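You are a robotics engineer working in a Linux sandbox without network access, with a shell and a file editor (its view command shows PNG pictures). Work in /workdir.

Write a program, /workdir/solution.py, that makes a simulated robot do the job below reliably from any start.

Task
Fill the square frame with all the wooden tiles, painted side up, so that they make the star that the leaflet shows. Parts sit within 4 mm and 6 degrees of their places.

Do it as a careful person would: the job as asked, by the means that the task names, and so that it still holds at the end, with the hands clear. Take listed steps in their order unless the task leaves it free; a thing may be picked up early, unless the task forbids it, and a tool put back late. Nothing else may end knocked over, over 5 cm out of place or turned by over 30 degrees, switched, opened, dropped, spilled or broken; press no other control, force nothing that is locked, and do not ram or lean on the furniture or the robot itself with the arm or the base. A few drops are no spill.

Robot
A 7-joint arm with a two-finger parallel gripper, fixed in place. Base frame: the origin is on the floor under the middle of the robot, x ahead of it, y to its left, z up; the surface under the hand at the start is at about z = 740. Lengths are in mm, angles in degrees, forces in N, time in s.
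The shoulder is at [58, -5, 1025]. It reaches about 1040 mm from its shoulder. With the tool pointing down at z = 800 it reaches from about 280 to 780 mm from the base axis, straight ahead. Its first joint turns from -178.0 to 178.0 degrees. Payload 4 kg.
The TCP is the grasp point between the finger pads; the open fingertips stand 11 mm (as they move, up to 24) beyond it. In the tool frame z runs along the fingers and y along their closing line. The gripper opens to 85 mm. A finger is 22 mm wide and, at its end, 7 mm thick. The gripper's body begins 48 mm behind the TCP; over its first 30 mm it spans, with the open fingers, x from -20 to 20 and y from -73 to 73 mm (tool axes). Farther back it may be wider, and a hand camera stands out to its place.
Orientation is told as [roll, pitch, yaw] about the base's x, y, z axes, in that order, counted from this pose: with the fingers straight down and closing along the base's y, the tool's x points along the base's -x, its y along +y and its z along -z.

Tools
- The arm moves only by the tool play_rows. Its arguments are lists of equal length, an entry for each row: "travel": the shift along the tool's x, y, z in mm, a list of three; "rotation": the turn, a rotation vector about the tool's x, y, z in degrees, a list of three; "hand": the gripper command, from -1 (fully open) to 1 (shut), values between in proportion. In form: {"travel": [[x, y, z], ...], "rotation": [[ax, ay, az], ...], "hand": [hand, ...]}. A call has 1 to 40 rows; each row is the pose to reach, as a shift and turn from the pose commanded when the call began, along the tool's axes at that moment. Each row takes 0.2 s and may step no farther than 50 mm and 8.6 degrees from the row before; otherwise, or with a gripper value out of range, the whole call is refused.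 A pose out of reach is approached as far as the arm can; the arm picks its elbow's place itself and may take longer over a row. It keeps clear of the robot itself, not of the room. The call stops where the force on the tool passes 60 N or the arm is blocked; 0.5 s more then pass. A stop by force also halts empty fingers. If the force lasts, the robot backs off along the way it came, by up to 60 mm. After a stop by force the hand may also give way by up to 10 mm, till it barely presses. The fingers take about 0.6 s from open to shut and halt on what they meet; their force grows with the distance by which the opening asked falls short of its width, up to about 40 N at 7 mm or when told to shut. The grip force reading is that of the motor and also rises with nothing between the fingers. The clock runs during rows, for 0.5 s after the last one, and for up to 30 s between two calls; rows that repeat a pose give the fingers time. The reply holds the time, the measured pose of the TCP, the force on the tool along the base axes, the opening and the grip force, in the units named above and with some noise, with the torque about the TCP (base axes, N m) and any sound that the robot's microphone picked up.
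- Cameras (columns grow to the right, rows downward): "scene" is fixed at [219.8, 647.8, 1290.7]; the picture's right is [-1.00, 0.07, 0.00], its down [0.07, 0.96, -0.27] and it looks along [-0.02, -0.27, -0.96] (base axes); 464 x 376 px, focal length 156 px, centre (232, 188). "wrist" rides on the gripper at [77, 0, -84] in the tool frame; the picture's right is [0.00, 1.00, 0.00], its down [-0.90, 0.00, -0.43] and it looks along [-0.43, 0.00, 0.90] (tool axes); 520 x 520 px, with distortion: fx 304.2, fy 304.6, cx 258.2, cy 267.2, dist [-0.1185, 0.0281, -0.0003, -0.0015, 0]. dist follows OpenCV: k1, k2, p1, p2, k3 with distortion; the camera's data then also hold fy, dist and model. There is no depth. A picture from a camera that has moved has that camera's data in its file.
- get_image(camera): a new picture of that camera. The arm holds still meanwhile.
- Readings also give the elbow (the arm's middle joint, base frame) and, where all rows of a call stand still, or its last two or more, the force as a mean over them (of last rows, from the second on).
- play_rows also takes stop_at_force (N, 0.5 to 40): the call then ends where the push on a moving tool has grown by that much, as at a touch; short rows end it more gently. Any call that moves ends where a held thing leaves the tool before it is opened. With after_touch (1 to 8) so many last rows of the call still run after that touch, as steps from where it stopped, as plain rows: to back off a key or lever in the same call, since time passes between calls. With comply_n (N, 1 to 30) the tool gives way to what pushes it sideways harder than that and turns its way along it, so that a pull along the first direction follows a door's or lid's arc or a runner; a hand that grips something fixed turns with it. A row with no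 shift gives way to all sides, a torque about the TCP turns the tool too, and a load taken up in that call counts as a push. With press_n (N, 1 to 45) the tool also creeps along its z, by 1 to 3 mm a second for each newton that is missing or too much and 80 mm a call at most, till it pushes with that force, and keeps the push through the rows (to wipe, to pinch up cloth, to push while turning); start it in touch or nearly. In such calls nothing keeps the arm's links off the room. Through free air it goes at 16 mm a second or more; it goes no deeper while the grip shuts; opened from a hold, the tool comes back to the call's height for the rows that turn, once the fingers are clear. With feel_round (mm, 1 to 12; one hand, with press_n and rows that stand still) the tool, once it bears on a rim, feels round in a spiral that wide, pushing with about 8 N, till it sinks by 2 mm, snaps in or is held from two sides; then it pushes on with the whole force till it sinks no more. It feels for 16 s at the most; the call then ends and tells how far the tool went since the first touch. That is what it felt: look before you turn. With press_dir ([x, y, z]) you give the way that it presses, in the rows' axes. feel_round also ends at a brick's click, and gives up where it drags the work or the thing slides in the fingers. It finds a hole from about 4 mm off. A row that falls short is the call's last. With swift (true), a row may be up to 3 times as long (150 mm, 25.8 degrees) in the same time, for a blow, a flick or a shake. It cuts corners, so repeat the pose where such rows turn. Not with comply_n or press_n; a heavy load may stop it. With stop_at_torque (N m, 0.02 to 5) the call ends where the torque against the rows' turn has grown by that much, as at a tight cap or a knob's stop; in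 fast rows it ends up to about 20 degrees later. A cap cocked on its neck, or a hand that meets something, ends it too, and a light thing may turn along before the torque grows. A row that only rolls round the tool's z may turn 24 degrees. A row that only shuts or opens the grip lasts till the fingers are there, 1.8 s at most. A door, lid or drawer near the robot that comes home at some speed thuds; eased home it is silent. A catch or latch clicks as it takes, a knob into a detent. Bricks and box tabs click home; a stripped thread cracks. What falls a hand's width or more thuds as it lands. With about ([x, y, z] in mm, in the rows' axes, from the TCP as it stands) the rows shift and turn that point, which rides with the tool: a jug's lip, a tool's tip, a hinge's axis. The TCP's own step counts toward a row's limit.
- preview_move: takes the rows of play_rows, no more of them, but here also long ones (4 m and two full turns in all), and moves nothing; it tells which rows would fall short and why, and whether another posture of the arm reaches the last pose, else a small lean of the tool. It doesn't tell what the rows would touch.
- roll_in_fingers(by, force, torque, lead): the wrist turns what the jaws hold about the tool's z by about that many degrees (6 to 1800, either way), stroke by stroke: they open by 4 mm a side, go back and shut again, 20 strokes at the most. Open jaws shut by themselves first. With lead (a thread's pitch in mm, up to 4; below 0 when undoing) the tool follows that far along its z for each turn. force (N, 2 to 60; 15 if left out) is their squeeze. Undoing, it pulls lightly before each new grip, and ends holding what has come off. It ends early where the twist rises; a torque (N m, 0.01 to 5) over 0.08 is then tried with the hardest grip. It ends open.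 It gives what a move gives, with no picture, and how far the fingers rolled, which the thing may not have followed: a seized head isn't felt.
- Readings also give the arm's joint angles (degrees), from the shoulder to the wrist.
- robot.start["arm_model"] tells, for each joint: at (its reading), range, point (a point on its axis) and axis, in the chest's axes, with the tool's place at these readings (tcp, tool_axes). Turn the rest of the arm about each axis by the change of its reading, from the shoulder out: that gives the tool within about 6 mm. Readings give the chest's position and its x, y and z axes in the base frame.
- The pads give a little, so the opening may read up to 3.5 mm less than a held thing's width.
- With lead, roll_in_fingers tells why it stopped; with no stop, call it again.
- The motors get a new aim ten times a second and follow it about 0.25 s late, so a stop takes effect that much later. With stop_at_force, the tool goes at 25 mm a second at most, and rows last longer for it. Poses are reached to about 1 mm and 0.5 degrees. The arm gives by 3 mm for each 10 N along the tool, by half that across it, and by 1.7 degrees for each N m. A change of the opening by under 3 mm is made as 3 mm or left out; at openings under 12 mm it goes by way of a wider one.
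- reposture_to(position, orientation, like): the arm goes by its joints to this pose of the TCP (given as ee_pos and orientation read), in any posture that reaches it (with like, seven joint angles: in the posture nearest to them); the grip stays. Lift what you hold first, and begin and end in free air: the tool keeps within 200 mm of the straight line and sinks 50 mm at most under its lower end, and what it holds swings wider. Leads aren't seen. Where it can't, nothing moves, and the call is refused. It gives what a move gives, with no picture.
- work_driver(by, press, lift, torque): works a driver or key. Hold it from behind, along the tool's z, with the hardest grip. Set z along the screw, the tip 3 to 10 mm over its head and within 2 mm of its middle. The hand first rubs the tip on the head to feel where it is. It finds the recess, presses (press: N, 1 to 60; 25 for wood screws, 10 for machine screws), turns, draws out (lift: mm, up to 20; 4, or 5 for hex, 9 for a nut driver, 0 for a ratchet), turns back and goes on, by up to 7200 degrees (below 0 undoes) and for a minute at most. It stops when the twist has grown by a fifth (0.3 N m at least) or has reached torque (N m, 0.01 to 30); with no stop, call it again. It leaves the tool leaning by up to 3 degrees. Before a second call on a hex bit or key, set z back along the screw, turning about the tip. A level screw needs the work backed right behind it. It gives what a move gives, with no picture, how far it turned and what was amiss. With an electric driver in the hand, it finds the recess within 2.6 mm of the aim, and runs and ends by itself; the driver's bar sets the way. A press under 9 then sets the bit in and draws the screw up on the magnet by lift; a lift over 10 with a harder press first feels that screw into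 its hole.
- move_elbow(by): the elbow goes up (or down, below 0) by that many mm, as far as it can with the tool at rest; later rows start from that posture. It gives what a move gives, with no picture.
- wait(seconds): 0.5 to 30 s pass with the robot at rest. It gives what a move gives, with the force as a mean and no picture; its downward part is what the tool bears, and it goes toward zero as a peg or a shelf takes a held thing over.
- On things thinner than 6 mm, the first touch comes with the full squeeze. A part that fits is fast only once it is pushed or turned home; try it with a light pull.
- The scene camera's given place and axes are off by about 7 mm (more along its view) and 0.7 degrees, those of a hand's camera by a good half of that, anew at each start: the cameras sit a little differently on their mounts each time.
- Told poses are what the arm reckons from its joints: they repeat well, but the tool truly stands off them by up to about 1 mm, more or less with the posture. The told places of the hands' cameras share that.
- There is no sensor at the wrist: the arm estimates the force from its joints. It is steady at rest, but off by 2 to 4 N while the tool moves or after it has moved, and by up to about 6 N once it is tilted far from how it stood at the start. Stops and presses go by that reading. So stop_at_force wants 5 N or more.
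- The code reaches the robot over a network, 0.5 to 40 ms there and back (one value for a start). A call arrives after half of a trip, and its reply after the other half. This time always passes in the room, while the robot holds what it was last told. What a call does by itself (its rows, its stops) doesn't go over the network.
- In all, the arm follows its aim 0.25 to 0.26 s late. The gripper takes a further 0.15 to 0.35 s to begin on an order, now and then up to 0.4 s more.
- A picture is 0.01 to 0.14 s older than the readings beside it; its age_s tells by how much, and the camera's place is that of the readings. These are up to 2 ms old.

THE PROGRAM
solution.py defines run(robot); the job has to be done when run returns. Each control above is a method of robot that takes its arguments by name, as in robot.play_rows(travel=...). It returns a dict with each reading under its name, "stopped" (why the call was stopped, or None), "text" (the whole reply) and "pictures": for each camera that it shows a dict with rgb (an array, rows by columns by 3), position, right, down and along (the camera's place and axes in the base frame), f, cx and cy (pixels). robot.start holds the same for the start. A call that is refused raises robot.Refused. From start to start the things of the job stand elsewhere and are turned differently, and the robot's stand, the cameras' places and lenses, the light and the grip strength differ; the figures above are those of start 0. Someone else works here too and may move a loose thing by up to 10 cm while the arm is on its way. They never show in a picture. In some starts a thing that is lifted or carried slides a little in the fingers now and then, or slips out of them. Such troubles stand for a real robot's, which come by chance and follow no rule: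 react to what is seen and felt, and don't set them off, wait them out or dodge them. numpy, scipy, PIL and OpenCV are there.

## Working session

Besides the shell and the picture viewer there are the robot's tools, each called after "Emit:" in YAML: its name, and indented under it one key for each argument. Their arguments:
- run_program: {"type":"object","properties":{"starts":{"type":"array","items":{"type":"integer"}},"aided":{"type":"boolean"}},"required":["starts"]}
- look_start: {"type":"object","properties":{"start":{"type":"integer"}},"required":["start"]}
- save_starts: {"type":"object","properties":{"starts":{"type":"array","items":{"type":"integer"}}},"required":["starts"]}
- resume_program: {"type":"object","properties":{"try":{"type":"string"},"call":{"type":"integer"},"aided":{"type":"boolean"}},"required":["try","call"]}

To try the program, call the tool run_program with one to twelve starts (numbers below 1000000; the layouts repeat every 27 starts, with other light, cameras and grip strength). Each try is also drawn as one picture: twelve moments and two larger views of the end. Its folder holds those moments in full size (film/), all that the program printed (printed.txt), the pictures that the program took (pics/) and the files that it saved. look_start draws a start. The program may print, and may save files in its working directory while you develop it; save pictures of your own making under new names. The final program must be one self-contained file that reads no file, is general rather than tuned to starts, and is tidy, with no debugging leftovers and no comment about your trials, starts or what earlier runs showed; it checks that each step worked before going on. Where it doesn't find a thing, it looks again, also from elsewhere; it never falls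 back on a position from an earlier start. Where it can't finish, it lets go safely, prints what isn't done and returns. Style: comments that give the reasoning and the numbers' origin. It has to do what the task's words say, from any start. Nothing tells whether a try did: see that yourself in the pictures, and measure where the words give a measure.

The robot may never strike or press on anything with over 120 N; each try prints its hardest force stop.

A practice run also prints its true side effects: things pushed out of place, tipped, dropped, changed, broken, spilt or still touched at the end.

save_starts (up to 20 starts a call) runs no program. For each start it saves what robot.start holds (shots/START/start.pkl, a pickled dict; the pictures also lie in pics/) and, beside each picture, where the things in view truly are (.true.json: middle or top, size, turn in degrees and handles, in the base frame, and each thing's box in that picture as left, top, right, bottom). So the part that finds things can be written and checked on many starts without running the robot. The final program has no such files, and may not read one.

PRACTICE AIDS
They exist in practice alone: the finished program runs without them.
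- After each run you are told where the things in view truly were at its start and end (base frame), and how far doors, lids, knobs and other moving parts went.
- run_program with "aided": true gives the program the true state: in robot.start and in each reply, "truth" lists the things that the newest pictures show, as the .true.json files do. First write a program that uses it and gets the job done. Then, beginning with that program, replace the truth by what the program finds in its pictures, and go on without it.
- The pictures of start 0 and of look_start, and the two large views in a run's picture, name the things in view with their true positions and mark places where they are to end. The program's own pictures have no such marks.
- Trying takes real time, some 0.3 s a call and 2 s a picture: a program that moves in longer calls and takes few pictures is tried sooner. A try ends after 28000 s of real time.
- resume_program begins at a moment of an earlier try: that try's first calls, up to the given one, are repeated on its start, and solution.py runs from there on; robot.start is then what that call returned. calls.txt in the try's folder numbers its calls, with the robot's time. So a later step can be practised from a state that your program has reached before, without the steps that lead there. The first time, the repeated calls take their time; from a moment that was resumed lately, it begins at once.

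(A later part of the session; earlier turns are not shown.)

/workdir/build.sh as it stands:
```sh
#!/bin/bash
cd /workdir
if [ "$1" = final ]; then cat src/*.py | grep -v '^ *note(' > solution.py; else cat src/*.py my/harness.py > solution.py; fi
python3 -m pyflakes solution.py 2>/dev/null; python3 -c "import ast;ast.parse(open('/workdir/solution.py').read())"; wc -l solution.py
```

```bash
cd /workdir && cat src/80_job.py
```

```text
# ----------------------------------------------------------------- the job

class Job:
    def __init__(self, robot):
        self.robot, self.arm, self.camera = robot, Arm(robot), Camera()
        self.room = None
        self.grasp = None    # while a tile is held
        self.source = None   # the tool's pose where that tile was taken
        self.subject = None  # the tile that is being worked on
        self.fruitless = 0   # steps since a tile was last laid
        self.troubles = 0    # the same for steps that went wrong
        self.focus = None    # where to look first if something goes wrong

    # ---- moving and looking

    @property
    def held(self):
        """The held tile in the tool's axes."""
        hold = self.grasp and self.grasp.hold
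        return hold and Tile(self.grasp.tile.kind, Pose(orthonormal(hold.R), hold.p).inverse())

    def go(self, goal):
        arm = self.arm
        if arm.wound and not self.grasp:
            note("unwind", arm.joints)
            arm.unwind()
        if self.room:
            legs, _ = route(self.room, arm, arm.aim, arm.joints, goal, arm.width, self.held)
        else:
            legs, _ = arm.legs(arm.aim, arm.joints, [goal])
        if not legs:
            raise Trouble("no clear way to %s" % goal.p.round())
        arm.travel(legs)

    def picture(self):
        picture = self.robot.get_image(camera="wrist")["pictures"]["wrist"]
        view = View(picture, self.camera, self.arm.pose, round(self.arm.width))
        if self.grasp:
            view.held = [Tile(self.held.kind, self.arm.pose @ self.held.pose)]
        return view

    def pictures(self, poses):
        """A picture from each of the poses that the arm can get to."""
        views = []
        for pose in poses:
            if not self.room or self.room.clearance(*stack([pose]), 85.0)[0] > 8.0:
                try:
                    self.go(pose)
                    views.append(self.picture())
                except Trouble as trouble:
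                    print("Leaving out a view:", trouble)
        return views

    def circle(self, point, height, sides, back=0.0):
        """Poses that look at a point from these sides, beginning with the nearer end."""
        if abs(self.arm.joints[6] - 170.0 - sides[0] * 0.85) > abs(self.arm.joints[6] - 170.0 - sides[-1] * 0.85):
            sides = sides[::-1]
        return [self.arm.view_pose(point, height, side, back) for side in sides]

    def glances(self):
        """Pictures that may show the frame: the scene camera's, then the wrist
        camera's from over the part of the table that the scene camera is aimed at."""
        arm, scene = self.arm, View(self.robot.get_image(camera="scene")["pictures"]["scene"], Camera())
        yield scene
        azimuth = arm.azimuth(scene.on_level([scene.centre], TABLE)[0])
        for side, aside in itertools.product((-180.0, -30.0), (0.0, -22.0, 22.0)):
            point = np.r_[(arm.shoulder + along(azimuth + aside) * 540.0)[:2], TABLE]
            yield from self.pictures([arm.view_pose(point, 330.0, side)])

    def find_the_frame(self):
        """Find the frame from afar, make sure of it from above, and calibrate the wrist camera on it."""
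        arm = self.arm
        for glance in self.glances():
            seen = find_frame(glance, arm.shoulder, arm.REACH + 40.0)
            views = seen and self.pictures([arm.view_pose(seen.p, 260.0, -30.0)])
            seen = views and find_frame(views[0], seen.p)
            views = seen and self.pictures([arm.view_pose(seen.at_height(TABLE + FLOOR).p, height, side)
                                            for height, side in ((150, -30), (120, -115), (150, -205), (120, -295))])
            frame = views and measure_frame(seen.p, views)
            if frame:
                learn_table(frame, views)
                note("camera", self.camera.fix.p.round(2), "frame", frame.pose.p.round(1), round(frame.pose.yaw, 1))
                return frame, views
            self.camera.fix = Pose()
        raise Trouble("the frame was not found")

    def survey(self, frame, views=(), wider=False):
        """Look over the table to both sides of the frame and take stock."""
        arm = self.arm
        azimuth = arm.azimuth(frame.pose.p)
        ahead = azimuth + wrap(frame.pose.yaw - azimuth, 90.0)
        # Each station is so far to the left of the frame and beyond it, with the camera to that side.
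        # A picture covers some 500 mm, so each part of the table shows in several, from different sides.
        if wider:
            stations = ((-420, 90, -280), (-200, 120, -150), (-300, -110, -40), (0, -110, -60),
                        (300, -110, -40), (200, 120, -170), (400, 90, -260))
        else:
            stations = ((200, -40, -295), (370, -30, -265), (330, 0, -170), (370, -20, -70), (170, -30, -35),
                        (-170, -30, -35), (-370, -20, -60), (-330, 0, -170), (-370, -40, -260), (-190, -40, -290))
        origin, height = Pose(spin(ahead), frame.pose.p), 290.0 if wider else 250.0
        views = list(views) + self.pictures([arm.view_pose(origin([far, left, 0.0]), height, side)
                                             for left, far, side in stations])
        if self.room is None:
            calibrate(frame, views)   # only views from well aside show how the camera is turned about the fingers
            self.room = Room(frame)
            self.room.table = find_table(frame, views)
            # A wall may stand at any edge of the table, except toward the robot.
            ring = [arm.shoulder + along(angle) * 380.0 for angle in range(0, 360, 30)]
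            self.room.bounds = Body(Prism(hull(np.vstack([self.room.table.corners, ring])), 4000.0), Pose())
        room = self.room
        if not wider or len(room.boards) < 2:
            room.boards = max(find_boards(frame, room.table, views), room.boards, key=len)
        if not wider or not room.leaflet:
            room.leaflet = find_leaflet(frame, views) or room.leaflet
        for kind, place in update_tiles(views, room):
            if room.missing(kind) > 0 and not room.explains(kind, place):
                self.look_closely(place)
        # A fifth tile of a kind is one that has left its old place unseen.
        for kind in KINDS:
            for tile in [tile for tile in room.tiles if tile.kind is kind and self.room.missing(kind) < 0]:
                self.look_closely(tile.pose.p)

    def look_closely(self, point, height=100.0):
        """Look at a place from three sides and bring the tiles there up to date."""
        room, point = self.room, np.r_[point[:2], TABLE + 25.0]
        self.arm.set_opening(85.0)
        views = self.pictures(self.circle(point, height, (-50, -165, -280), 35.0))
        if len(seeing(views, point, room)) < 3:
            views += self.pictures(self.circle(point, height + 50.0, (-105, -225)))
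        if np.linalg.norm(point - room.frame.pose.p) < 130.0 and views and not follow_frame(views, room):
            self.refind_frame()
        reach = 110.0 * (height < 150.0)
        unexplained = update_tiles(views, room, room.tiles_within(point, reach))
        for tile in room.tiles_within(point, reach / 2):
            tile.examined = True
        return unexplained

    def refind_frame(self):
        """The frame has been moved: find it again, and keep what lies in it with it."""
        room = self.room
        for side in (-60.0, -180.0, -290.0):
            for view in self.pictures([self.arm.view_pose(room.frame.pose.p, 280.0, side)]):
                seen = find_frame(view, room.frame.pose.p)
                found = seen and Frame(seen.at_height(TABLE + FLOOR))
                if found and fit([found], [view], FLAT, room.tiles) > 0.6:
                    yaw = room.frame.pose.yaw + wrap(found.pose.yaw - room.frame.pose.yaw, 90.0)
                    motion = Pose(spin(yaw), found.pose.p) @ room.frame.pose.inverse()
                    for thing in room.framed + [room.frame]:
                        thing.pose = motion @ thing.pose
                    return
        raise Trouble("the frame was not found again")

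    def take_stock(self, point):
        """After something unforeseen at this point: look there, then ever wider till all tiles are known."""
        unexplained = self.look_closely(point)
        if any(self.room.missing(kind) for kind in KINDS):
            unexplained = self.look_closely(point, 210.0)
        for kind, place in unexplained:
            if self.room.missing(kind) > 0:
                self.look_closely(place)
        for wider in (False, True):
            if any(self.room.missing(kind) for kind in KINDS):
                self.survey(self.room.frame, wider=wider)

    # ---- handling tiles

    def look_before(self, tile, pose):
        """Go to a pose over a tile and have a last look at it and its surroundings."""
        room = self.room
        self.focus, self.subject = tile.pose.p, tile
        self.go(pose)
        view = self.picture()
        view.colours = colour_maps(view, room)
        if not follow_tile(tile, view, room):
            raise Trouble("the %s is not where it was" % tile.kind.name)
        # After a mishap the surroundings have been looked at closely, which outweighs one view.
        if not tile.mishaps and strays(view, room, tile.pose.p, 75.0):
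            raise Trouble("something new lies by the %s" % tile.kind.name)

    def take(self, grasp):
        """Pick a tile up."""
        arm, room, tile = self.arm, self.room, grasp.tile
        note("take", tile.kind.name, tile.pose.p.round(1), "tilt %.0f cost %.1f" % (tile.tilt, grasp.cost), grasp.pose.R[:, 2].round(2), grasp.opening)
        self.look_before(tile, grasp.stand_off)
        arm.set_opening(grasp.opening)
        if not arm.creep(grasp.pose @ Pose(p=-30.0 * UP), grasp.pose):
            raise Trouble("the fingers met something on the way to the %s" % tile.kind.name)
        self.source = arm.aim
        # The fingers centre the tile between them, wherever along them it lies.
        grasp.hold = grasp.hold @ Pose(p=grasp.pose.local(arm.pose.p) * [1, 0, 1])
        arm.set_opening(0.0)
        note("width", arm.width, grasp.width, arm.reply["grasp_force"])
        # The pads give by up to 3.5 mm; any other opening means an empty or crooked grip.
        if abs(arm.width - grasp.width + 0.5) > 3.5:
            arm.set_opening(grasp.opening)
            raise Trouble("the fingers did not close on the %s as they should" % tile.kind.name)
        room.tiles.remove(tile)
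        self.grasp = grasp
        lifted = arm.aim.raised(20.0)
        if not arm.creep(lifted, force=15.0) or not arm.play(arm.line(lifted, lifted.raised(20.0), 0, 10.0)):
            raise Trouble("the %s did not come up" % tile.kind.name)

    def holding(self):
        """Is a tile in the hand? The fingers are told to shut, so they do once it has slipped out."""
        if self.grasp and self.arm.width < self.grasp.width - 12.0:
            self.grasp, self.focus = None, self.arm.pose.p
        return bool(self.grasp)

    def check_hold(self):
        """A picture in which the held tile has been measured; raises Trouble if it is gone."""
        if not self.holding():
            raise Trouble("the tile has slipped out")
        view = self.picture()
        made_out = follow_held(view.held[0], view, self.room)
        if made_out:
            self.grasp.hold = view.held[0].pose.inverse() @ view.tool
        return view, made_out

    def let_go(self, back):
        """Open a little and draw the fingers back, slowly while they are beside the tile."""
        arm, tile = self.arm, self.grasp.tile
        tile.pose, tile.examined, tile.crowds = arm.pose @ self.held.pose, False, False
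        self.room.tiles.append(tile)
        self.grasp, self.focus = None, tile.pose.p
        arm.set_opening(min(arm.width + LET_GO, 85.0))
        out = arm.aim.shifted(WAY_OUT * way_out(arm.aim.R))
        arm.play(arm.line(arm.aim, out, 0, 5.0) + arm.line(out, out @ Pose(p=(WAY_OUT - back) * UP), 0, 20.0))
        return tile

    def set_down(self):
        """Put the held tile on a free spot, as near to painted side up as the hold allows."""
        arm, room, grasp = self.arm, self.room, self.grasp
        self.check_hold()
        release = Release(grasp.tile.kind, grasp.hold, grasp.width)
        pose = plan_setting(release, room, arm, arm.aim, arm.joints)
        if pose is None:
            raise Trouble("no free spot for the %s" % grasp.tile.kind.name)
        note("set down", pose.p.round(), "fall %.0f cost %.1f" % (release.fall, release.cost), release.down.round(2))
        self.go(pose.raised(30.0))
        arm.creep(pose.raised(10.0))
        # The tile has to stand on its edge before the fingers open; 1 mm too far presses with about 5 N.
        arm.creep(pose.raised(-1.0), step=2.0, force=14.0)
        self.take_stock(self.let_go(45.0).pose.p)

    def slide(self, tile, pose, shift, dragging):
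        """Push a tile with the shut fingers, or drag it: they grip better than what it lies on does."""
        arm = self.arm
        note("slide", tile.kind.name, tile.pose.p.round(1), shift.round(), pose.R[:, 2].round(2), dragging)
        self.look_before(tile, pose.raised(STAND_OFF))
        arm.set_opening(0.0)
        touched = not arm.creep(pose.raised(-10.0 * dragging), step=4.0, force=6.0)
        if dragging and touched:
            down = (-UP @ arm.aim.R).tolist()
            arm.play(arm.line(arm.aim, arm.aim.shifted(shift), 0, 2.5), press_n=6.0, press_dir=down)
        elif not dragging and not touched:
            arm.creep(pose.shifted(shift), step=3.0)
        arm.creep(arm.aim.raised(STAND_OFF), force=20.0)
        arm.aim = arm.pose   # pressing shifts the pose that the robot counts from
        self.take_stock(tile.pose.p + shift / 2)

    def lay(self, place):
        """Lower the held tile into its place, steering by one picture that shows both."""
        arm, room, grasp = self.arm, self.room, self.grasp
        kind = grasp.tile.kind
        for attempt in range(4):
            self.go((room.frame.pose @ place @ grasp.hold).raised(hover_height(room) + 3.0 * attempt))
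            view, made_out = self.check_hold()
            self.focus = room.frame.pose.p
            if not made_out:
                raise Trouble("the held %s was not made out" % kind.name)
            if not follow_frame([view], room):
                self.refind_frame()
                continue
            if not grasp.tile.mishaps and strays(view, room, room.frame.pose(place.p), 70.0):
                raise Trouble("something new lies in the frame")
            goal = room.frame.pose @ place
            way, least = plan_entry(kind, goal, room)
            if least < -1.2:
                # That is more than the bevel pushes aside. If it is so a second time, after
                # a closer look, the neighbour that crowds in most has to be laid anew.
                if grasp.tile.mishaps and room.framed:
                    min(room.framed, key=lambda other: other.gaps(kind.shape, *stack([goal]))[0]).crowds = True
                raise Trouble("the slot for the %s is too narrow" % kind.name)
            # It goes down till it nearly lies on the floor, or the fingers nearly on its neighbours.
            home, lifts = way[-1][0] @ grasp.hold, np.arange(0.4, 12.0, 0.4)
            R, p = stack([home.raised(z) for z in lifts])
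            clear = np.minimum(room.clearance(R, p, grasp.width), room.clearance(R, p, grasp.width + LET_GO))
            lift = lifts[np.argmax(clear > 0.6)]
            if lift > 5.5 or clear.max() <= 0.6:
                raise Trouble("the %s sits too deep in the fingers" % kind.name)
            stops = []
            for (pose, height), (before, _) in zip(way, way[:1] + way):
                stops += [(each @ grasp.hold).raised(max(height, lift + 2.0)) for each in (before, pose)]
            stops.append(home.raised(lift))
            arm.creep(stops[0].at_height(arm.aim.p[2]), stops[0], step=3.0)
            entered = arm.creep(*stops[1:], step=1.6, force=9.0)
            high = (arm.pose @ self.held.pose).p[2] - way[-1][0].p[2]
            note("lay", kind.name, "least %.1f lift %.1f" % (least, lift), "err", stops[-1].step_to(arm.pose).round(2), entered, "high %.1f" % high, arm.reply["contact_force"])
            if entered and high < lift + 3.0:
                break
            arm.creep(arm.aim.at_height(stops[0].p[2] + 5.0), force=20.0)
        else:
            raise Trouble("the %s does not go in" % kind.name)
        tile = self.let_go(65.0)
        tile.pose, self.fruitless, self.troubles = way[-1][0], 0, 0
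        self.check_laid(tile)

    def check_laid(self, tile):
        """Measure the tile just laid and those that it may have pushed."""
        room = self.room
        self.arm.set_opening(85.0)
        view = self.picture()
        view.colours = colour_maps(view, room)
        if not follow_frame([view], room):
            raise Trouble("the frame is not where it was")
        if not follow_tile(tile, view, room):
            raise Trouble("the %s does not lie as it should" % tile.kind.name)
        # Neighbours are partly hidden, so it takes a clear fit to show that one has moved.
        for other in room.tiles_within(tile.pose.p, 75.0):
            if other is not tile and other in room.framed and seeing([view], other.pose.p, room):
                other.examined &= not follow_tile(other, view, room, 0.75)

    # ---- the order of the work

    def progress(self):
        """The places still open, as (kind, pose in the frame's axes), and the tiles not in a place.
        A tile next to the open place of a lower one has to come out again, to make way for the fingers."""
        room, places, loose = self.room, [], list(self.room.tiles)
        for kind, pose, outward in star():
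            in_the_way = any(lower.height < kind.height and np.linalg.norm(place.p - pose.p) < 50.0
                             for lower, place in places)
            for tile in loose:
                local = room.frame.pose.inverse() @ tile.pose
                # The task allows 4 mm and 6 degrees; the rest is kept for errors of measuring.
                if (tile.kind is kind and not tile.crowds and not in_the_way and np.linalg.norm(local.p - pose.p) < 3.5
                        and np.hypot(tile.tilt, wrap(local.yaw - pose.yaw, kind.period)) < 4.5):
                    loose.remove(tile)
                    break
            else:
                places.append((kind, pose.shifted(outward)))
        return places, loose

    def step(self, places, loose):
        """Lay one tile of the leaflet's present step, or bring one nearer to being laid."""
        arm, room = self.arm, self.room
        kind = places[0][0]
        tiles = [tile for tile in loose if tile.kind is kind]
        if not tiles:
            raise Trouble("a %s is missing" % kind.name)
        # A tile that lies astray in the frame is in the way of all others, so it goes first.
        tiles = [tile for tile in loose if tile in room.framed] or tiles
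        # Turning a tile from its back takes four steps at most; more count as mishaps.
        self.fruitless += 1
        for tile in tiles:
            tile.mishaps = max(tile.mishaps, self.fruitless - 5)
        tiles.sort(key=lambda tile: (tile.mishaps, not tile.flat, np.linalg.norm(tile.pose.p - room.frame.pose.p)))
        for tile in tiles:
            if not tile.examined and (not tile.flat or tile in room.framed):
                self.look_closely(tile.pose.p)
                tile.examined = True
                return
            plan = tile.kind is kind and plan_laying(tile, [pose for each, pose in places if each is kind], room, arm)
            if plan:
                self.take(plan[0])
                return self.lay(plan[1])
        # If none of them can be gripped at all, what stands next to them is cleared away, the tallest first.
        beside = [other for other in room.tiles
                  if other not in tiles and any(other.distance(tile.pose.p) < 45.0 for tile in tiles)]
        for tile in tiles + sorted(beside, key=lambda other: -other.top):
            grasp = plan_fetching(tile, room, arm)
            if grasp:
                self.take(grasp)
                return self.set_down()
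        for tile in tiles:
            plan = plan_sliding(tile, room, arm)
            if plan:
                return self.slide(tile, *plan)
        self.focus = tiles[0].pose.p
        raise Trouble("no %s can be taken" % tiles[0].kind.name)

    def empty_hand(self):
        """Put down what the hand still holds: on a free spot, or else where it came from."""
        arm = self.arm
        if self.holding():
            try:
                arm.creep(arm.aim.raised(max(FLIGHT - arm.aim.p[2], 1.0)), force=20.0)
                self.set_down()
            except Trouble as trouble:
                print("Could not set the tile aside:", trouble)
        if self.holding():
            self.go(self.source.raised(40.0))
            arm.creep(self.source, step=3.0, force=6.0)
            self.take_stock(self.let_go(45.0).pose.p)

    def recover(self):
        """After trouble: empty the hand, lift it off the work and look at what has happened."""
        arm = self.arm
        if self.subject:
            self.subject.mishaps += 1
        self.subject = None
        self.holding()
        point = self.focus
        self.empty_hand()
        if arm.aim.p[2] < FLIGHT:
            arm.creep(arm.aim @ Pose(p=-40.0 * UP), force=20.0)
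        if not route(self.room, arm, arm.aim, arm.joints, arm.rest_pose, arm.width)[0]:
            arm.unwind()
        self.take_stock(point)

    def work(self):
        frame, views = self.find_the_frame()
        self.focus = frame.pose.p
        self.survey(frame, views)
        if any(self.room.missing(kind) for kind in KINDS):
            self.survey(frame, wider=True)
        upset = False
        # 16 tiles take some 25 steps; the rest is for mishaps.
        for _ in range(100):
            try:
                if upset:
                    self.recover()
                upset, self.subject = False, None
                places, loose = self.progress()
                if places:
                    self.step(places, loose)
                    continue
                self.look_closely(self.room.frame.pose.p, 130.0)
                if not self.progress()[0]:
                    return
                for tile in self.room.tiles:
                    tile.examined = False   # one look is too little to take a laid tile out for
            except Trouble as trouble:
                print("Looking again:", trouble)
                self.troubles, upset = self.troubles + 1, True
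                if self.troubles > 10:
                    raise

    def withdraw(self):
        """End with an empty hand, well over the work."""
        arm = self.arm
        try:
            self.empty_hand()
        except Trouble as trouble:
            print("Could not put the tile back:", trouble)
        if self.holding():
            # With no way to a good place, the tile is let down on what lies under it.
            arm.creep(arm.aim.at_height(TABLE + 15.0), step=3.0, force=6.0)
            self.let_go(45.0)
        arm.creep(arm.aim.at_height(max(arm.aim.p[2], TABLE + 150.0)), step=20.0, force=20.0)


def run(robot):
    job = Job(robot)
    for part in (job.work, job.withdraw):
        try:
            part()
        except Trouble as trouble:
            print("Stopped:", trouble)
    places = job.progress()[0] if job.room else list(star())
    print("Not laid: " + ", ".join(place[0].name for place in places) if places else "The star is complete.")
```

```bash
cd /workdir && cat src/70_plan.py
```

```text
# ---------------------------------------------------------------- planning

DEPTH = 6.0       # of the fingertips down a tile's side; its neighbours end 5 to 8 mm under its top
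LET_GO = 7.0      # the opening grows by this to release, little enough for the neighbours
WAY_OUT = 25.0    # after this much of the way back, the opened fingers are clear of a tile
STAND_OFF = 55.0  # the last look at a tile is from this far back along the fingers
FLIGHT = TABLE + 95.0   # lowest TCP height on the way: a held tile then clears those on the boards
PAD = np.array([(x, 0.0, -z) for x in range(-10, 11, 2) for z in range(1, 20, 2)])   # 2 mm apart, from the tip


class Grasp:
    """A way to take a tile: hold is the tool's pose in the tile's axes once it is gripped.
    The hand may come in turned from that by cant; the pads then turn the tile as they shut."""

    def __init__(self, tile, hold, cant, width, opening, cost):
        self.tile, self.hold, self.cant, self.width, self.opening, self.cost = tile, hold, cant, width, opening, cost

    @property
    def pose(self):
        return self.tile.pose @ self.hold @ self.cant

    @property
    def stand_off(self):
        return self.pose @ Pose(p=-STAND_OFF * UP)


def grasps(tile, room, arm, for_laying):
    """The ways to take a tile that are in reach and touch nothing else. A grip for
    laying is shallow, centred, on the painted side and nearly square to the tile."""
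    found, (kind, normal) = [], (tile.kind, tile.pose.R[:, 2])
    upper = normal if normal[2] >= 0 or for_laying else -normal
    # Only a leaning hand reaches a far tile, and it may have to lean along the closing line, too.
    far = not for_laying and arm.spare_reach(TOOL_DOWN, tile.pose.p) < 0
    for middle, closing, width, demerit in kind.grips:
        y, by_faces = tile.pose.R @ closing, closing[2] > 0.5
        # A grip by friction alone squeezes out a tile that stands on its side.
        if abs(y[2]) > 0.85 or (for_laying and demerit) or (demerit > 1.0 and abs(normal[2]) < 0.7):
            continue
        straight = unit(y * y[2] - UP) if by_faces else -upper
        outward = np.sign(y @ along(arm.azimuth(tile.pose.p)))
        tip, cants = UP * finger_tip(width), (0.0, 8.0, 15.0) if far and demerit <= 1.0 else (0.0,)
        # The choices: pitch about the closing line, extra depth, shift along the pads, and cant.
        if for_laying:
            choices = itertools.product(range(-12, 13, 6), (0.0, -1.8), (0.0,), cants)
        elif by_faces:
            choices = itertools.product(range(-90, 91, 9), (0.0, 3.0, -3.0), (0.0, -6.0, 6.0, -12.0, 12.0), cants)
        else:
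            choices = itertools.product(range(-90, 91, 6), (0.0, 3.0, -2.0, -4.5), (0.0, -5.0, 5.0), cants)
        poses, turns, costs = [], [], []
        for pitch, deeper, aside, cant in choices:
            z = turn(y * pitch) @ straight
            lean = angle_between(z, -UP)
            anchor = tile.pose(middle) + (-5.0 * z if by_faces else upper * (kind.height / 2 - DEPTH))
            anchor += z * width / 2 * np.sin(np.radians(cant))   # the depth counts for the higher finger
            for sign in (1, -1) * int(lean < 76.0):
                R = np.array([np.cross(sign * y, z), sign * y, z]).T
                turns.append(Pose(turn([-sign * outward * cant, 0.0, 0.0]), tip) @ Pose(p=-tip))
                poses.append(Pose(R, anchor + R @ ([aside, 0.0, deeper] - tip)))
                seat = abs(pitch) / 12.0 - deeper if for_laying else max(-deeper, 0.0) ** 2 / 8.0 - deeper / 15.0
                costs.append(demerit + seat + lean / 80.0 + abs(aside) / 12.0 + cant / 8.0)
        R, p = stack([pose @ canted for pose, canted in zip(poses, turns)])
        # After a mishap the choice is shaken up, so as not to repeat it.
        costs = costs + arm.awkward(R, p) + np.random.default_rng(tile.mishaps).uniform(0, min(tile.mishaps, 3), len(p))
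        # A grip by the faces needs a fair part of the pads (in square mm) on the tile.
        pads = (PAD + tip) @ R.transpose(0, 2, 1) + p[:, None]
        area = 4.0 * (tile.distance(pads) < 0).sum(axis=1) if by_faces else np.full(len(p), np.inf)
        costs += np.maximum(130.0 - area, 0.0) / 50.0
        left = np.flatnonzero((arm.spare_reach(R, p) > 0) & (area > 60.0))
        left = left[room.clearance(R[left], p[left], width, ignore=tile) > 0.3]
        # Open wide where there is room, to allow for errors; else only just enough.
        for extra, demerit in ((17.0, 0.0), (11.0, 0.4), (6.0, 1.2)):
            opening = min(width + extra, 85.0)
            spare = room.clearance(R[left], p[left], opening)
            for i, gap in zip(left[spare > 1.0], spare[spare > 1.0]):
                found.append(Grasp(tile, tile.pose.inverse() @ poses[i], turns[i], width, opening,
                                   costs[i] + demerit + max(4.0 - gap, 0.0) / 4.0))
            left = left[spare <= 1.0]
    return found


def route(room, arm, start, joints, goal, width, held=None):
    """Legs of a clear way, up, across and down, and the joints at its end; None if none is found."""
    need = min(room.clearance(*stack([start, goal]), width, held).min(), 8.0) - 0.5
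    for rise, inward in ((0, 0), (35, 0), (35, 70), (100, 0), (100, 140), (200, 140)):
        stops = []
        for pose in (start, goal):
            stop = pose.at_height(max(start.p[2], goal.p[2], FLIGHT) + rise)
            toward_robot = -along(arm.azimuth(stop.p))
            stop = stop.shifted(toward_robot * inward)
            for _ in range(3):
                stop = stop.shifted(toward_robot * max(-arm.spare_reach(stop.R, stop.p), 0.0))
            stops.append(stop)
        stops = [b for a, b in zip([start] + stops, stops + [goal]) if np.abs(a.step_to(b)).max() > 1e-6] or [goal]
        legs, end = arm.legs(start, joints, stops)
        if legs is None:
            continue
        poses = [pose for a, b, laps in legs for pose in arm.line(a, b, laps, 10.0, 5.0)]
        if room.clearance(*stack(poses), width, held).min() >= need:
            return legs, end
    return None, joints


def approach(room, arm, grasp):
    """The joints at the grasp if the hand can get there from where it is, else None."""
    way_in = arm.line(grasp.stand_off, grasp.pose, 0, 8.0)
    if room.clearance(*stack(way_in), grasp.opening).min() < 0.5:
        return None
    legs, joints = route(room, arm, arm.aim, arm.joints, grasp.stand_off, arm.opening)
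    return joints if legs and arm.legs(grasp.stand_off, joints, [grasp.pose])[0] else None


def hover_height(room):
    """How high over the frame's floor a tile waits for the last look before it goes in."""
    return max([RIM] + [tile.top - room.frame.pose.p[2] for tile in room.framed]) + 10.0


def plan_laying(tile, places, room, arm):
    """A grasp and a place (the tile's pose in the frame's axes) such that the tile
    can go straight in. None if it has to be set down and gripped anew first."""
    options = [(grasp, place @ Pose(spin(angle))) for grasp in grasps(tile, room, arm, True)
               for place in places for angle in range(0, 360, tile.kind.period)]
    if not options:
        return None
    R, p = stack([room.frame.pose @ place @ grasp.hold for grasp, place in options])
    rise, width = hover_height(room), options[0][0].width
    # The fingers may stop on a neighbour with the tile 3 mm over the floor; it is well down its slot by then.
    spare = np.minimum(*[room.clearance(R, p + 3.0 * UP, width + more, ignore=tile) for more in (0.0, LET_GO)])
    free = room.clearance(R, p + rise * UP, width, ignore=tile, enough=25.0)
    twist = [np.linalg.norm(turn_vector(grasp.pose.R.T @ axes)) for (grasp, _), axes in zip(options, R)]
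    cost = np.array([grasp.cost for grasp, _ in options]) + arm.awkward(R, p) + np.array(twist) / 500.0 - free / 25.0
    cost[(spare < 0.5) | (arm.spare_reach(R, p + rise * UP) < 0)] = np.inf
    joints = {}
    for i in [i for i in np.argsort(cost) if cost[i] < np.inf][:25]:
        grasp, place = options[i]
        if grasp not in joints:
            joints[grasp] = approach(room, arm, grasp)
        if joints[grasp] is not None and arm.legs(grasp.stand_off, joints[grasp], [Pose(R[i], p[i]).raised(rise)])[0]:
            return grasp, place
    return None


class Release:
    """The best slant at which to let go of a held tile over a flat top. A tile comes to rest
    on the face that the plumb line from its middle passes through, so a hand that leans
    far enough tips it from its side, or from its back, to lie painted side up.
    down is the plumb line in the tool's axes; height is that of the TCP over the top."""

    SLANTS = np.array([turn(along(angle) * lean) @ UP
                       for angle in range(0, 360, 15) for lean in np.arange(3.0, 79.0, 2.5)])
    TO_GO = np.array([12.0, 0.0, 6.0])   # the work left if it lands on its back, its underside, a side

    def __init__(self, kind, hold, width):
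        shape, corners = kind.shape, hold.local(kind.shape.blunt)
        downs = np.vstack([-hold.R[2], UP, self.SLANTS])
        plumb = downs @ hold.R.T
        # How far inside each face's outline the plumb line passes, in degrees.
        inside = np.full((len(downs), len(shape.faces)), np.inf)
        for a, b, face, _ in shape.edges:
            inside[:, face] = np.minimum(inside[:, face], plumb @ unit(np.cross(shape.blunt[a], shape.blunt[b])))
        face, sure = inside.argmax(axis=1), np.degrees(np.arcsin(inside.max(axis=1)))
        fall = np.degrees(np.arccos(np.clip((plumb * shape.normals[face]).sum(axis=1), -1, 1)))
        tile_low = (downs @ corners.T).max(axis=1)
        drop = np.maximum(self.hand_low(round(width), downs) - tile_low, 0.0)
        cost = (self.TO_GO[np.minimum(face, 2)] + fall / 40.0 + drop / 5.0
                + np.maximum(18.0 - sure, 0.0) / 4.0 + (1.0 - downs[:, 2]) / 2.0)
        cost[(drop > 6.0) | (downs[:, 2] < 0.2)] = 99.0
        # Held by its sides, a tile tips reliably only about the fingers' closing line.
        cost += 20.0 * np.maximum(np.abs(downs[:, 1]) - 0.12, 0.0) * (abs(hold.R[2, 1]) < 0.5)
        # A tile that lies on a finger topples over its tip unless it stands steady on it and
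        # the top. If it reaches far up between the fingers, they may drag it along.
        on_finger = np.flatnonzero((np.abs(downs[:, 1]) > 0.4) & (cost < 99.0))
        steady = self.steadiness(shape, hold, width, downs[on_finger]) - drop[on_finger]
        between = finger_tip(width) - corners[:, 2].min()
        cost[on_finger] += np.maximum(5.0 - steady, 0.0) / 2.0 + 8.0 * (steady < 1.0) + max(between - 15.0, 0.0) / 8.0
        best = cost.argmin()
        self.cost, self.down, self.fall = cost[best], downs[best], fall[best]
        self.height = tile_low[best] + drop[best]
        self.kind, self.hold, self.width = kind, hold, width

    @staticmethod
    def hand_low(width, downs):
        """How far the hand, shut on the tile or opened, reaches down from the TCP at each slant."""
        return np.max([(downs @ part.corners.T).max(axis=1) + margin + 1.0 for opening in (width, width + LET_GO)
                       for part, margin in zip(hand_parts(round(opening)), HAND_MARGINS)], axis=0)

    @staticmethod
    def steadiness(shape, hold, width, downs):
        """How far (mm) the plumb line passes inside what bears the tile at each slant:
        the lower fingertip, the tile's lowest corner, and the next if that is as good as level with it."""
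        corners = hold.local(shape.blunt[:len(shape.corners)])
        depths = downs @ corners.T
        lowest = np.argsort(-depths, axis=1)[:, :2]
        level = np.ptp(np.take_along_axis(depths, lowest, 1), axis=1, keepdims=True) < 1.5
        tips = np.array([[-9.0, 0.0, finger_tip(width)], [9.0, 0.0, finger_tip(width)]])
        tips = tips + np.sign(downs[:, None, 1:2]) * [0.0, width / 2, 0.0]
        feet = np.hstack([tips, corners[np.where(level, lowest, lowest[:, :1])]]) - hold.local(np.zeros(3))
        a, b = np.array(list(itertools.permutations(range(4), 2))).T
        ways = unit(np.cross(feet[:, a] - feet[:, b] + 1e-6, downs[:, None]))
        return (ways @ feet.transpose(0, 2, 1)).max(axis=2).min(axis=1)


def way_out(R):
    """The way in which the opened fingers first leave a tile, at one pose or many: back along
    themselves, but level where one of them lies under the tile and would lift it."""
    return np.where(np.abs(R[..., 2, 1:2]) > 0.4, unit(-R[..., 2] * [1, 1, 1e-3]), -R[..., 2])


def plan_setting(release, room, arm, start, joints, ignore=None):
    """The tool's pose for setting a tile down on a free spot in easy reach, or None."""
    cells = Plan(room.frame.pose.p, 560.0, 16.0, TABLE).points.reshape(-1, 3)
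    reach = np.linalg.norm((cells - arm.shoulder)[:, :2], axis=1)
    cells = cells[(reach > 400.0) & (reach < arm.REACH - 45.0)]
    radius = release.kind.shape.radius + release.fall / 4.0
    spots = []
    for base in [room.table] + room.boards:
        # It has to lie well within its base, most of all the table, and clear of what stands on that.
        top, border = base.top, radius + (25.0 if base is room.table else -15.0)
        spare = -base.shape.outline_distance(base.pose.local(cells)) - border
        for body in room.bodies:
            if body is not ignore and body.top > top + 2.0:
                spare = np.minimum(spare, -radius + Prism(hull(body.corners), 1.0).outline_distance(cells))
        spots += [(np.linalg.norm(cell - room.frame.pose.p) / 300.0 - min(gap, 25.0) / 12.0, np.r_[cell[:2], top])
                  for cell, gap in zip(cells, spare) if gap > 3.0]
    spots = sorted(spots, key=lambda spot: spot[0])[:150:2]
    slant, held = shortest_turn(release.down, -UP), Tile(release.kind, release.hold.inverse())
    poses, cost = [], []
    for (merit, spot), angle in itertools.product(spots, range(0, 360, 20)):
        R = spin(angle) @ slant
        poses.append(Pose(R, np.r_[(spot - R @ held.pose.p)[:2], spot[2] + release.height]))
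        cost.append(merit + np.linalg.norm(turn_vector(start.R.T @ R)) / 400.0)
    if not poses:
        return None
    R, p = stack(poses)
    opened = release.width + LET_GO
    out = p + WAY_OUT * way_out(R)
    spare = np.minimum.reduce([room.clearance(R, stop + 7.0 * UP, opened, ignore=ignore)
                               for stop in (p, out, out - 20.0 * R[..., 2] - 4.0 * UP)])
    cost = np.array(cost) + arm.awkward(R, p) - spare / 4.0
    cost[(spare < 7.0) | (arm.spare_reach(R, p) < 10.0)] = np.inf
    for i in [i for i in np.argsort(cost) if cost[i] < np.inf][:120]:
        away = Pose(R[i], out[i] - 20.0 * R[i][:, 2])
        legs, end = arm.legs(start, joints, [poses[i].raised(30.0), poses[i], away])
        # The arm has to get out again, too, which it doesn't once the wrist is wound far round.
        if (legs and arm.excess(end) < -4.0 and abs(end[4]) < 125.0
                and arm.legs(away, end, [away.raised(60.0), arm.view_pose(p[i], 90.0, -165.0)])[0]):
            return poses[i]
    return None


def plan_fetching(tile, room, arm):
    """The grasp that brings a tile nearest to lying painted side up on a free spot; or None."""
    options = grasps(tile, room, arm, False)
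    costs = [grasp.cost + Release(tile.kind, grasp.hold, grasp.width).cost for grasp in options]
    # The best ones are much alike, so some from further down the list are tried as well.
    order = np.argsort(costs)
    for i in np.r_[order[:25], order[25::len(order) // 25 + 1]]:
        grasp = options[i]
        joints = approach(room, arm, grasp)
        release = Release(tile.kind, grasp.hold, grasp.width)
        if joints is not None and plan_setting(release, room, arm, grasp.stand_off, joints, tile):
            note("fetch: cost %.1f, of it release %.1f, fall %.0f" % (costs[i], release.cost, release.fall), grasp.width, grasp.pose.R[:, 2].round(2), release.down.round(2))
            return grasp
    return None


def slides(tile, room, arm):
    """The level shifts that a tile has room for, first those that bring it into the open and into reach."""
    middle, low = tile.pose.p, tile.corners[:, 2].min()
    shifts = np.array([along(angle) * length for angle in range(0, 360, 15) for length in (20.0, 45.0)])
    p = middle + shifts[:, None] * np.linspace(0.0, 1.0, 8)[:, None]
    # On its way it must not meet anything, nor leave what it lies on.
    spare = np.minimum(-room.table.shape.outline_distance(room.table.pose.local(p)) - 30.0, 25.0)
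    for body in room.near(middle, 120.0):
        if body.top > low + 3.0 and body is not tile:
            gaps = body.gaps(tile.shape, np.tile(tile.pose.R, (spare.size, 1, 1)), p.reshape(-1, 3))
            spare = np.minimum(spare, gaps.reshape(spare.shape))
        elif body in room.boards and body.shape.outline_distance(body.pose.local(middle)) < 0:
            spare = np.minimum(spare, -body.shape.outline_distance(body.pose.local(p)))
    merit = spare[:, -1] + 0.3 * np.minimum(arm.spare_reach(TOOL_DOWN, p[:, -1]), 40.0)
    free = spare.min(axis=1) > np.minimum(spare[:, 0], 2.0) - 0.5
    return shifts[free][np.argsort(-merit[free])]


def plan_sliding(tile, room, arm):
    """For a tile that can't be gripped: where the shut fingers start, their shift, and whether
    they drag the tile by its top, for want of room to push it from behind. Or None."""
    middle, tip = tile.pose.p, hand_parts(0)[0].corners[:4]
    tip = np.vstack([tip, tip * [1, -1, 1]])
    rise = tile.shape.normals @ tile.pose.R[2]
    top = middle + UP * (tile.shape.offsets[rise > 0.01] / rise[rise > 0.01]).min()
    sides = (-90, -270, -135, -225, -180)
    for shift, dragging, side in itertools.product(slides(tile, room, arm), (False, True), sides):
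        way = unit(shift)
        gap = 0.0 if dragging else 14.0
        # Pressed behind its middle, a tall tile doesn't topple.
        point = top - way * (6.0 if dragging else ((middle - tile.corners) @ way).max() + gap)
        if not dragging:
            point[2] = room.levels(point, 15.0).max() + 4.0
        pose = arm.view_pose(point, finger_tip(0.0), side)
        corners = pose(tip)
        pose = pose.shifted(point - corners[corners[:, 2] < corners[:, 2].min() + 1.0].mean(axis=0))
        stops = [pose.raised(STAND_OFF), pose, pose.shifted(shift + way * gap / 2)]
        if (room.clearance(*stack(arm.line(*stops[:2], 0, 10.0)), 0.0, ignore=tile if dragging else None).min() > 1.0
                and room.clearance(*stack(arm.line(*stops[1:], 0, 10.0)), 0.0, ignore=tile).min() > 1.0
                and point[2] < top[2] - 0.3 * gap + 0.1):
            legs, joints = route(room, arm, arm.aim, arm.joints, stops[0], arm.opening)
            if legs and arm.legs(stops[0], joints, stops[1:])[0]:
                return pose, stops[2].p - pose.p, dragging
    return None


def plan_entry(kind, goal, room):
    """Poses that take a tile down into its slot, and its least room on the way. Just
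    over each level of neighbours it moves to where it clears them best, if need be right
    up against the taller ones that it is already between. Just over the floor it moves home."""
    floor, span = room.frame.pose.p[2], np.arange(-4.2, 4.3, 0.3)
    steps = np.array(list(itertools.product(span, span, np.arange(-2.0, 2.1, 0.5))))
    R = Rotation.from_euler("z", steps[:, 2], degrees=True).as_matrix() @ goal.R
    p = goal.p + steps * [1, 1, 0]
    astray = np.hypot(steps[:, 0], steps[:, 1]) + np.radians(np.abs(steps[:, 2])) * kind.shape.radius
    levels = {}
    for body in room.near(goal.p, kind.shape.radius + 8.0):
        top = round((body.top - floor) / 2.0) * 2.0
        if top > 2.0 and body.gaps(kind.shape, *stack([goal]))[0] < 8.0:
            levels[top] = np.minimum(levels.get(top, np.inf), body.gaps(kind.shape, R, p))
    way, passed, least = [], np.full(len(p), np.inf), np.inf
    for top in sorted(levels, reverse=True):
        best = np.argmax(np.minimum(levels[top], 1.6) + 3.0 * np.minimum(passed - 0.3, 0.0) - 0.1 * astray)
        way.append((Pose(R[best], p[best]), top + 2.5))
        passed, least = np.minimum(passed, levels[top]), min(least, levels[top][best])
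    best = np.argmax(3.0 * np.minimum(passed - 0.3, 0.0) - astray)
    return way + [(Pose(R[best], p[best]), 0.0)], least
```

```bash
cd /workdir && cat src/10_base.py src/20_shapes.py src/25_hand.py; cat my/l.sh my/s.sh my/harness.py; ./build.sh dev
```

```text
"""Lay the leaflet's star: 16 wooden tiles, painted side up, in a square frame.

The frame is found with the scene camera and then serves as the target on which
the wrist camera is calibrated. A survey with that camera gives a model of the table:
boards, leaflet and the pose of each tile, fitted to its colours and edges. Every move
is checked against that model before it is made.

The tiles go in in the leaflet's order, which is also low before tall: each is held by
its top few millimetres, so the fingers stay over its neighbours. A tile that lies on
its side or back, or can't be held that way, is first set down on a free spot so that
it tips over as needed. There is a look before each grasp, before and after each tile
goes in, and at the end. When anything is not as expected, the hand is emptied, the
tiles are looked for anew, and the work goes on from what is then seen.

Lengths are in mm, angles in degrees, forces in N. Costs only rank choices: 1 is a
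noticeable drawback, and each term is scaled by the amount that is about that bad.
"""

import functools
import itertools

import cv2
import numpy as np
from scipy.spatial.transform import Rotation

UP = np.array([0.0, 0.0, 1.0])
TOOL_DOWN = np.diag([-1.0, 1.0, -1.0])   # tool axes at orientation [0, 0, 0]


class Trouble(Exception):
    """A step did not work; the caller looks again and tries anew."""


# ---------------------------------------------------------------- geometry

def unit(v):
    return v / np.linalg.norm(v, axis=-1, keepdims=True)


def turn(vector):
    """Rotation matrix of a rotation vector in degrees."""
    return cv2.Rodrigues(np.radians(np.asarray(vector, float)))[0]


def turn_vector(matrix):
    return Rotation.from_matrix(matrix).as_rotvec(degrees=True)


def orthonormal(matrix):
    """The nearest true rotation; rounding errors grow where poses are built on each other."""
    return Rotation.from_matrix(matrix).as_matrix()


def spin(angle):
    return turn(UP * angle)


def heading(v):
    return np.degrees(np.arctan2(v[1], v[0]))


def along(angle):
    return np.array([np.cos(np.radians(angle)), np.sin(np.radians(angle)), 0.0])


def wrap(angle, period=360.0):
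    return (angle + period / 2) % period - period / 2


def angle_between(a, b):
    return np.degrees(np.arccos(np.clip(np.dot(a, b), -1.0, 1.0)))


def shortest_turn(a, b):
    """The least rotation that takes unit vector a to unit vector b."""
    axis = np.cross(a, b)
    if np.linalg.norm(axis) < 1e-9:
        axis = np.cross(a, [0.6, 0.0, 0.8])
    return turn(unit(axis) * angle_between(a, b))


class Pose:
    """A rigid placement: axes R (columns) and origin p."""

    def __init__(self, R=None, p=(0.0, 0.0, 0.0)):
        self.R = np.eye(3) if R is None else R
        self.p = np.array(p, float)

    def __matmul__(self, other):
        return Pose(self.R @ other.R, self.R @ other.p + self.p)

    def __call__(self, points):
        return np.asarray(points, float) @ self.R.T + self.p

    def inverse(self):
        return Pose(self.R.T, -self.R.T @ self.p)

    def local(self, points):
        return (np.asarray(points, float) - self.p) @ self.R

    def shifted(self, shift):
        return Pose(self.R, self.p + shift)

    def raised(self, height):
        return self.shifted(UP * height)

    def at_height(self, z):
        return self.raised(z - self.p[2])

    def nudged(self, step):
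        """Shifted by step[:3] and turned about its origin by step[3:] (outer axes)."""
        return Pose(turn(step[3:]) @ self.R, self.p + step[:3])

    def step_to(self, other):
        return np.r_[other.p - self.p, turn_vector(other.R @ self.R.T)]

    @property
    def yaw(self):
        return heading(self.R[:, 0])


def stack(poses):
    """Poses as arrays of axes and of origins."""
    return np.array([pose.R for pose in poses]).reshape(-1, 3, 3), np.array([pose.p for pose in poses]).reshape(-1, 3)


# ------------------------------------------------------------------ shapes

class Prism:
    """A convex outline (counter-clockwise) drawn out along z, about its middle.
    A bevel round the bottom counts for its looks only, not for the room it takes."""

    def __init__(self, outline, height, bevel=0.0):
        self.outline = np.array(outline, float)
        self.height, self.bevel = height, bevel
        n = len(self.outline)
        self.corners = np.vstack([np.c_[self.outline, np.full(n, z)] for z in (height / 2, -height / 2)])
        sides = np.roll(self.outline, -1, 0) - self.outline
        # Faces: top, bottom, then the sides; each runs counter-clockwise seen from outside.
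        self.normals = np.vstack([UP, -UP, unit(np.c_[sides[:, 1], -sides[:, 0], np.zeros(n)])])
        self.faces = [list(range(n)), list(range(2 * n - 1, n - 1, -1))]
        self.faces += [[i, n + i, n + (i + 1) % n, (i + 1) % n] for i in range(n)]
        self.offsets = np.array([self.corners[f[0]] @ m for f, m in zip(self.faces, self.normals)])
        owner = {(a, b): k for k, f in enumerate(self.faces) for a, b in zip(f, f[1:] + f[:1])}
        self.edges = [(a, b, k, owner[b, a]) for (a, b), k in owner.items()]
        # The corners as the bevel leaves them: top, underside, and the bevel's upper edge.
        this, last = self.normals[2:], np.roll(self.normals[2:], 1, axis=0)
        outward = (this + last) / (1.0 + (this * last).sum(axis=1, keepdims=True))
        self.blunt = np.vstack([self.corners[:n], self.corners[n:] - bevel * outward, self.corners[n:] + bevel * UP])
        self.radius = np.linalg.norm(self.corners, axis=1).max()
        self.ways = np.unique(np.vstack([UP, [along(heading(side).round(3) % 180.0) for side in sides]]), axis=0)
        self.wires = np.vstack([np.linspace(*self.corners[[a, b]], 12) for a, b, _, _ in self.edges if a < b])

    def distance(self, points):
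        """Distance of local points outside the nearest face plane (below 0 inside)."""
        return (points @ self.normals.T - self.offsets).max(axis=-1)

    def outline_distance(self, points):
        """The same, seen along z."""
        return (points @ self.normals[2:].T - self.offsets[2:]).max(axis=-1)

    def blocks(self, eye, points, grow=0.0):
        """Which sight lines from eye to the local points pass through the prism."""
        slope = (points - eye) @ self.normals.T
        cut = (self.offsets + grow - self.normals @ eye) / np.where(np.abs(slope) < 1e-9, 1e-9, slope)
        enter = np.where(slope < 0, cut, 0.0).max(axis=1)
        leave = np.where(slope >= 0, cut, 1.0).min(axis=1)
        return enter < np.minimum(leave, 1.0)


def box(x, y, z):
    return Prism(np.array([(1, -1), (1, 1), (-1, 1), (-1, -1)]) * [x / 2, y / 2], z)


def hull(points):
    """The convex outline of points in the plane, counter-clockwise, true to 4 mm."""
    outline = cv2.convexHull(np.float32(points[:, :2]), clockwise=False)
    return cv2.approxPolyDP(outline, 4.0, True)[:, 0]


class Body:
    """A prism somewhere in the room."""

    def __init__(self, shape, pose):
        self.shape, self.pose = shape, pose

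    @property
    def corners(self):
        return self.pose(self.shape.corners)

    @property
    def top(self):
        return self.corners[:, 2].max()

    def distance(self, points):
        return self.shape.distance(self.pose.local(points))

    def blocks(self, eye, points, grow=0.0):
        return self.shape.blocks(self.pose.local(eye), self.pose.local(points), grow)

    def gaps(self, shape, R, p):
        """How far another prism stands off this body at each of many poses, or a
        little less: the widest gap along any axis that can separate two convex solids."""
        R, p = self.pose.R.T @ R, self.pose.local(p)
        back = R.transpose(0, 2, 1)
        crossed = np.cross((shape.ways @ back)[:, :, None], self.shape.ways).reshape(len(p), -1, 3)
        size = np.linalg.norm(crossed, axis=2, keepdims=True)
        axes = np.concatenate([np.where(size > 1e-3, crossed / np.maximum(size, 1e-3), UP), shape.normals @ back,
                               np.tile(self.shape.normals, (len(p), 1, 1))], axis=1)
        own, other = axes @ self.shape.corners.T, axes @ (R @ shape.corners.T + p[..., None])
        return np.maximum(own.min(axis=2) - other.max(axis=2), other.min(axis=2) - own.max(axis=2)).max(axis=1)

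    def segments(self, view):
        """The edges that face the camera, as (start, end, direction into their face)."""
        shape, corners = self.shape, self.corners
        eye = self.pose.local(view.camera.p)
        facing = (shape.normals @ eye - shape.offsets) / np.linalg.norm(eye)
        # A face that shows as a sliver of a few pixels has edges that can't be told apart.
        breadth = facing * shape.height * view.focal[0] / np.linalg.norm(eye)
        sliver = (breadth > 0.5) & (breadth < 3.0)
        found = []
        for a, b, face, other in shape.edges:
            if facing[face] > max(facing[other], 0.0) and not sliver[face] and not sliver[other]:
                inward = np.cross(self.pose.R @ shape.normals[face], unit(corners[b] - corners[a]))
                bevel = shape.bevel * (1 in (face, other))
                cut = bevel * self.pose.R @ shape.normals[face if facing[face] + facing[other] > 0 else other]
                found.append((corners[a] - cut, corners[b] - cut, inward))
        return found


def block(x, y, z):
    """A box from its spans along the three axes."""
    low, high = np.sort([x, y, z], axis=1).T
    return Body(box(*(high - low)), Pose(p=(low + high) / 2))


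# -------------------------------------------------------------------- hand

PARTS_IN_VIEW = 10   # the first so many of hand_parts can show in a wrist picture
# Each part's margin: the farther from the fingertips, the less well it is known.
HAND_MARGINS = [0.0] * 2 + [0.5, 1.0, 2.0] * 2 + [3.0, 3.0, 5.0, 5.0, 5.0, 8.0]


def finger_tip(width):
    """How far the fingertips stand beyond the TCP: 11 mm open, 24 mm shut. They
    swing on 57 mm links that stand upright at an opening of 11 mm."""
    return 24.0 - 57.2 + np.sqrt(57.2 ** 2 - (width / 2 - 5.5) ** 2)


@functools.lru_cache(maxsize=None)
def hand_parts(width):
    """Boxes round the hand in the tool's axes, from the robot's description and its
    pictures: pads, finger links, body, camera, the wrist's modules and the wrist."""
    half, tip = width / 2, finger_tip(width)
    parts = [block((-11, 11), (s * half, s * (half + 7.5)), (tip - 38, tip)) for s in (1, -1)]
    for s in (1, -1):
        parts.append(block((-9, 9), (s * (half + 3), s * (half + 13.5)), (tip - 45, tip - 8)))
        parts.append(block((-15, 15), (s * (half + 1), s * (half + 31)), (tip - 65, tip - 38)))
        parts.append(block((-20, 20), (s * 10, s * min(half + 44, 73)), (-50, tip - 48)))
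    parts.append(block((-20, 20), (-73, 73), (-85, -48)))
    parts.append(block((-32, 32), (-42, 42), (-100, -55)))
    parts.append(block((-54, 46), (-40, 40), (-145, -92)))
    parts.append(block((68, 100), (-17, 17), (-116, -83)))
    parts.append(block((38, 76), (-48, 48), (-160, -125)))
    parts.append(block((-46, 46), (-46, 46), (-350, -140)))
    return parts
#!/bin/bash
# context round each trouble
for d in runs/$1*; do echo "== $d"; grep -n -B${2:-6} -A${3:-6} -i "trouble\|Traceback\|skipped" $d/log.txt | cut -d: -f2- | sed 's/^[0-9]*-//' | cut -c1-175; done
#!/bin/bash
# short story of a run
grep -v "frame share\|width\|follow\|frame?\|board?\|share 0.00\|touched False" runs/$1*/log.txt | sed 's/err.*\] \(True\|False\)/\1/' | awk '!($3=="held" && $5<$4+0.08)' | cut -c1-140


# ======== development harness
import pickle, time, traceback, copy
_LOG, _CALLS, _STATE, _PICS = [], [], {}, {}
def note(*words):
    with np.printoptions(precision=2, suppress=True, linewidth=200):
        _LOG.append("[%d %.0f] " % (len(_CALLS), _STATE.get('t', 0)) + " ".join(str(w) for w in words))
_print = print
def print(*w):
    if str(w[0]).startswith('Looking again'): note('TROUBLE:', *w[1:])
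    elif str(w[0]).startswith(('Leaving', 'Could')): note('trouble:', *w)
    else: _print(*w)
class _Spy:
    def __init__(self, robot):
        self._r, self.start, self.Refused = robot, robot.start, robot.Refused
    def __getattr__(self, name):
        def call(**kw):
            r = getattr(self._r, name)(**kw)
            c = {k: v for k, v in r.items() if k != 'pictures'}
            c['pictures'] = {k: {a: b for a, b in v.items() if a != 'rgb'} for k, v in (r.get('pictures') or {}).items()}
            if name == 'get_image' and _STATE.get('job'): c['snap'] = _snap(_STATE['job'])
            if name == 'get_image': _PICS[len(_CALLS) + 1] = cv2.imencode('.png', list(r['pictures'].values())[0]['rgb'], [cv2.IMWRITE_PNG_COMPRESSION, 1])[1]
            _CALLS.append((name, kw, c)); _STATE['t'] = r.get('t', _STATE.get('t', 0))
            return r
        return call
def _snap(job):
    P = lambda q: (q.R.copy(), q.p.copy())
    r, g = job.room, job.grasp
    d = dict(fix=P(job.camera.fix), table=job.camera.table.copy(), tool=P(job.arm.pose), aim=P(job.arm.aim), width=job.arm.width, joints=job.arm.joints, opening=job.arm.opening)
    if r:
        d['room'] = dict(frame=P(r.frame.pose), table=r.table.shape.outline, bounds=r.bounds.shape.outline, boards=[P(b.pose) for b in r.boards],
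                         leaflet=r.leaflet and P(r.leaflet.pose), tiles=[(KINDS.index(t.kind), P(t.pose)) for t in r.tiles])
    if g:
        d['grasp'] = (KINDS.index(g.tile.kind), P(g.hold), g.width, g.opening)
    return d
_init = Job.__init__
def _job_init(self, robot):
    _init(self, robot); _STATE['job'] = self
Job.__init__ = _job_init
_run = run
def run(robot):
    t0 = time.process_time()
    try:
        _run(_Spy(robot))
    except Exception:
        note(traceback.format_exc()); print(traceback.format_exc()[-600:])
    n = [l for l in _LOG if 'TROUBLE' in l]
    print('t', _STATE.get('t'), 'cpu %.0f' % (time.process_time() - t0), 'troubles', len(n), '|'.join(l.replace('TROUBLE: ', '') for l in n)[:400])
    open('log.txt', 'w').write('\n'.join(_LOG) + '\n')
    pickle.dump(({k: v for k, v in robot.start.items() if k != 'pictures'}, _CALLS), open('calls.pkl', 'wb'))
    ks = sorted(_PICS)
    for i in range(0, len(ks), 20): pickle.dump({k: _PICS[k] for k in ks[i:i + 20]}, open('pics%02d.pkl' % (i // 20), 'wb'))
2115 solution.py
```

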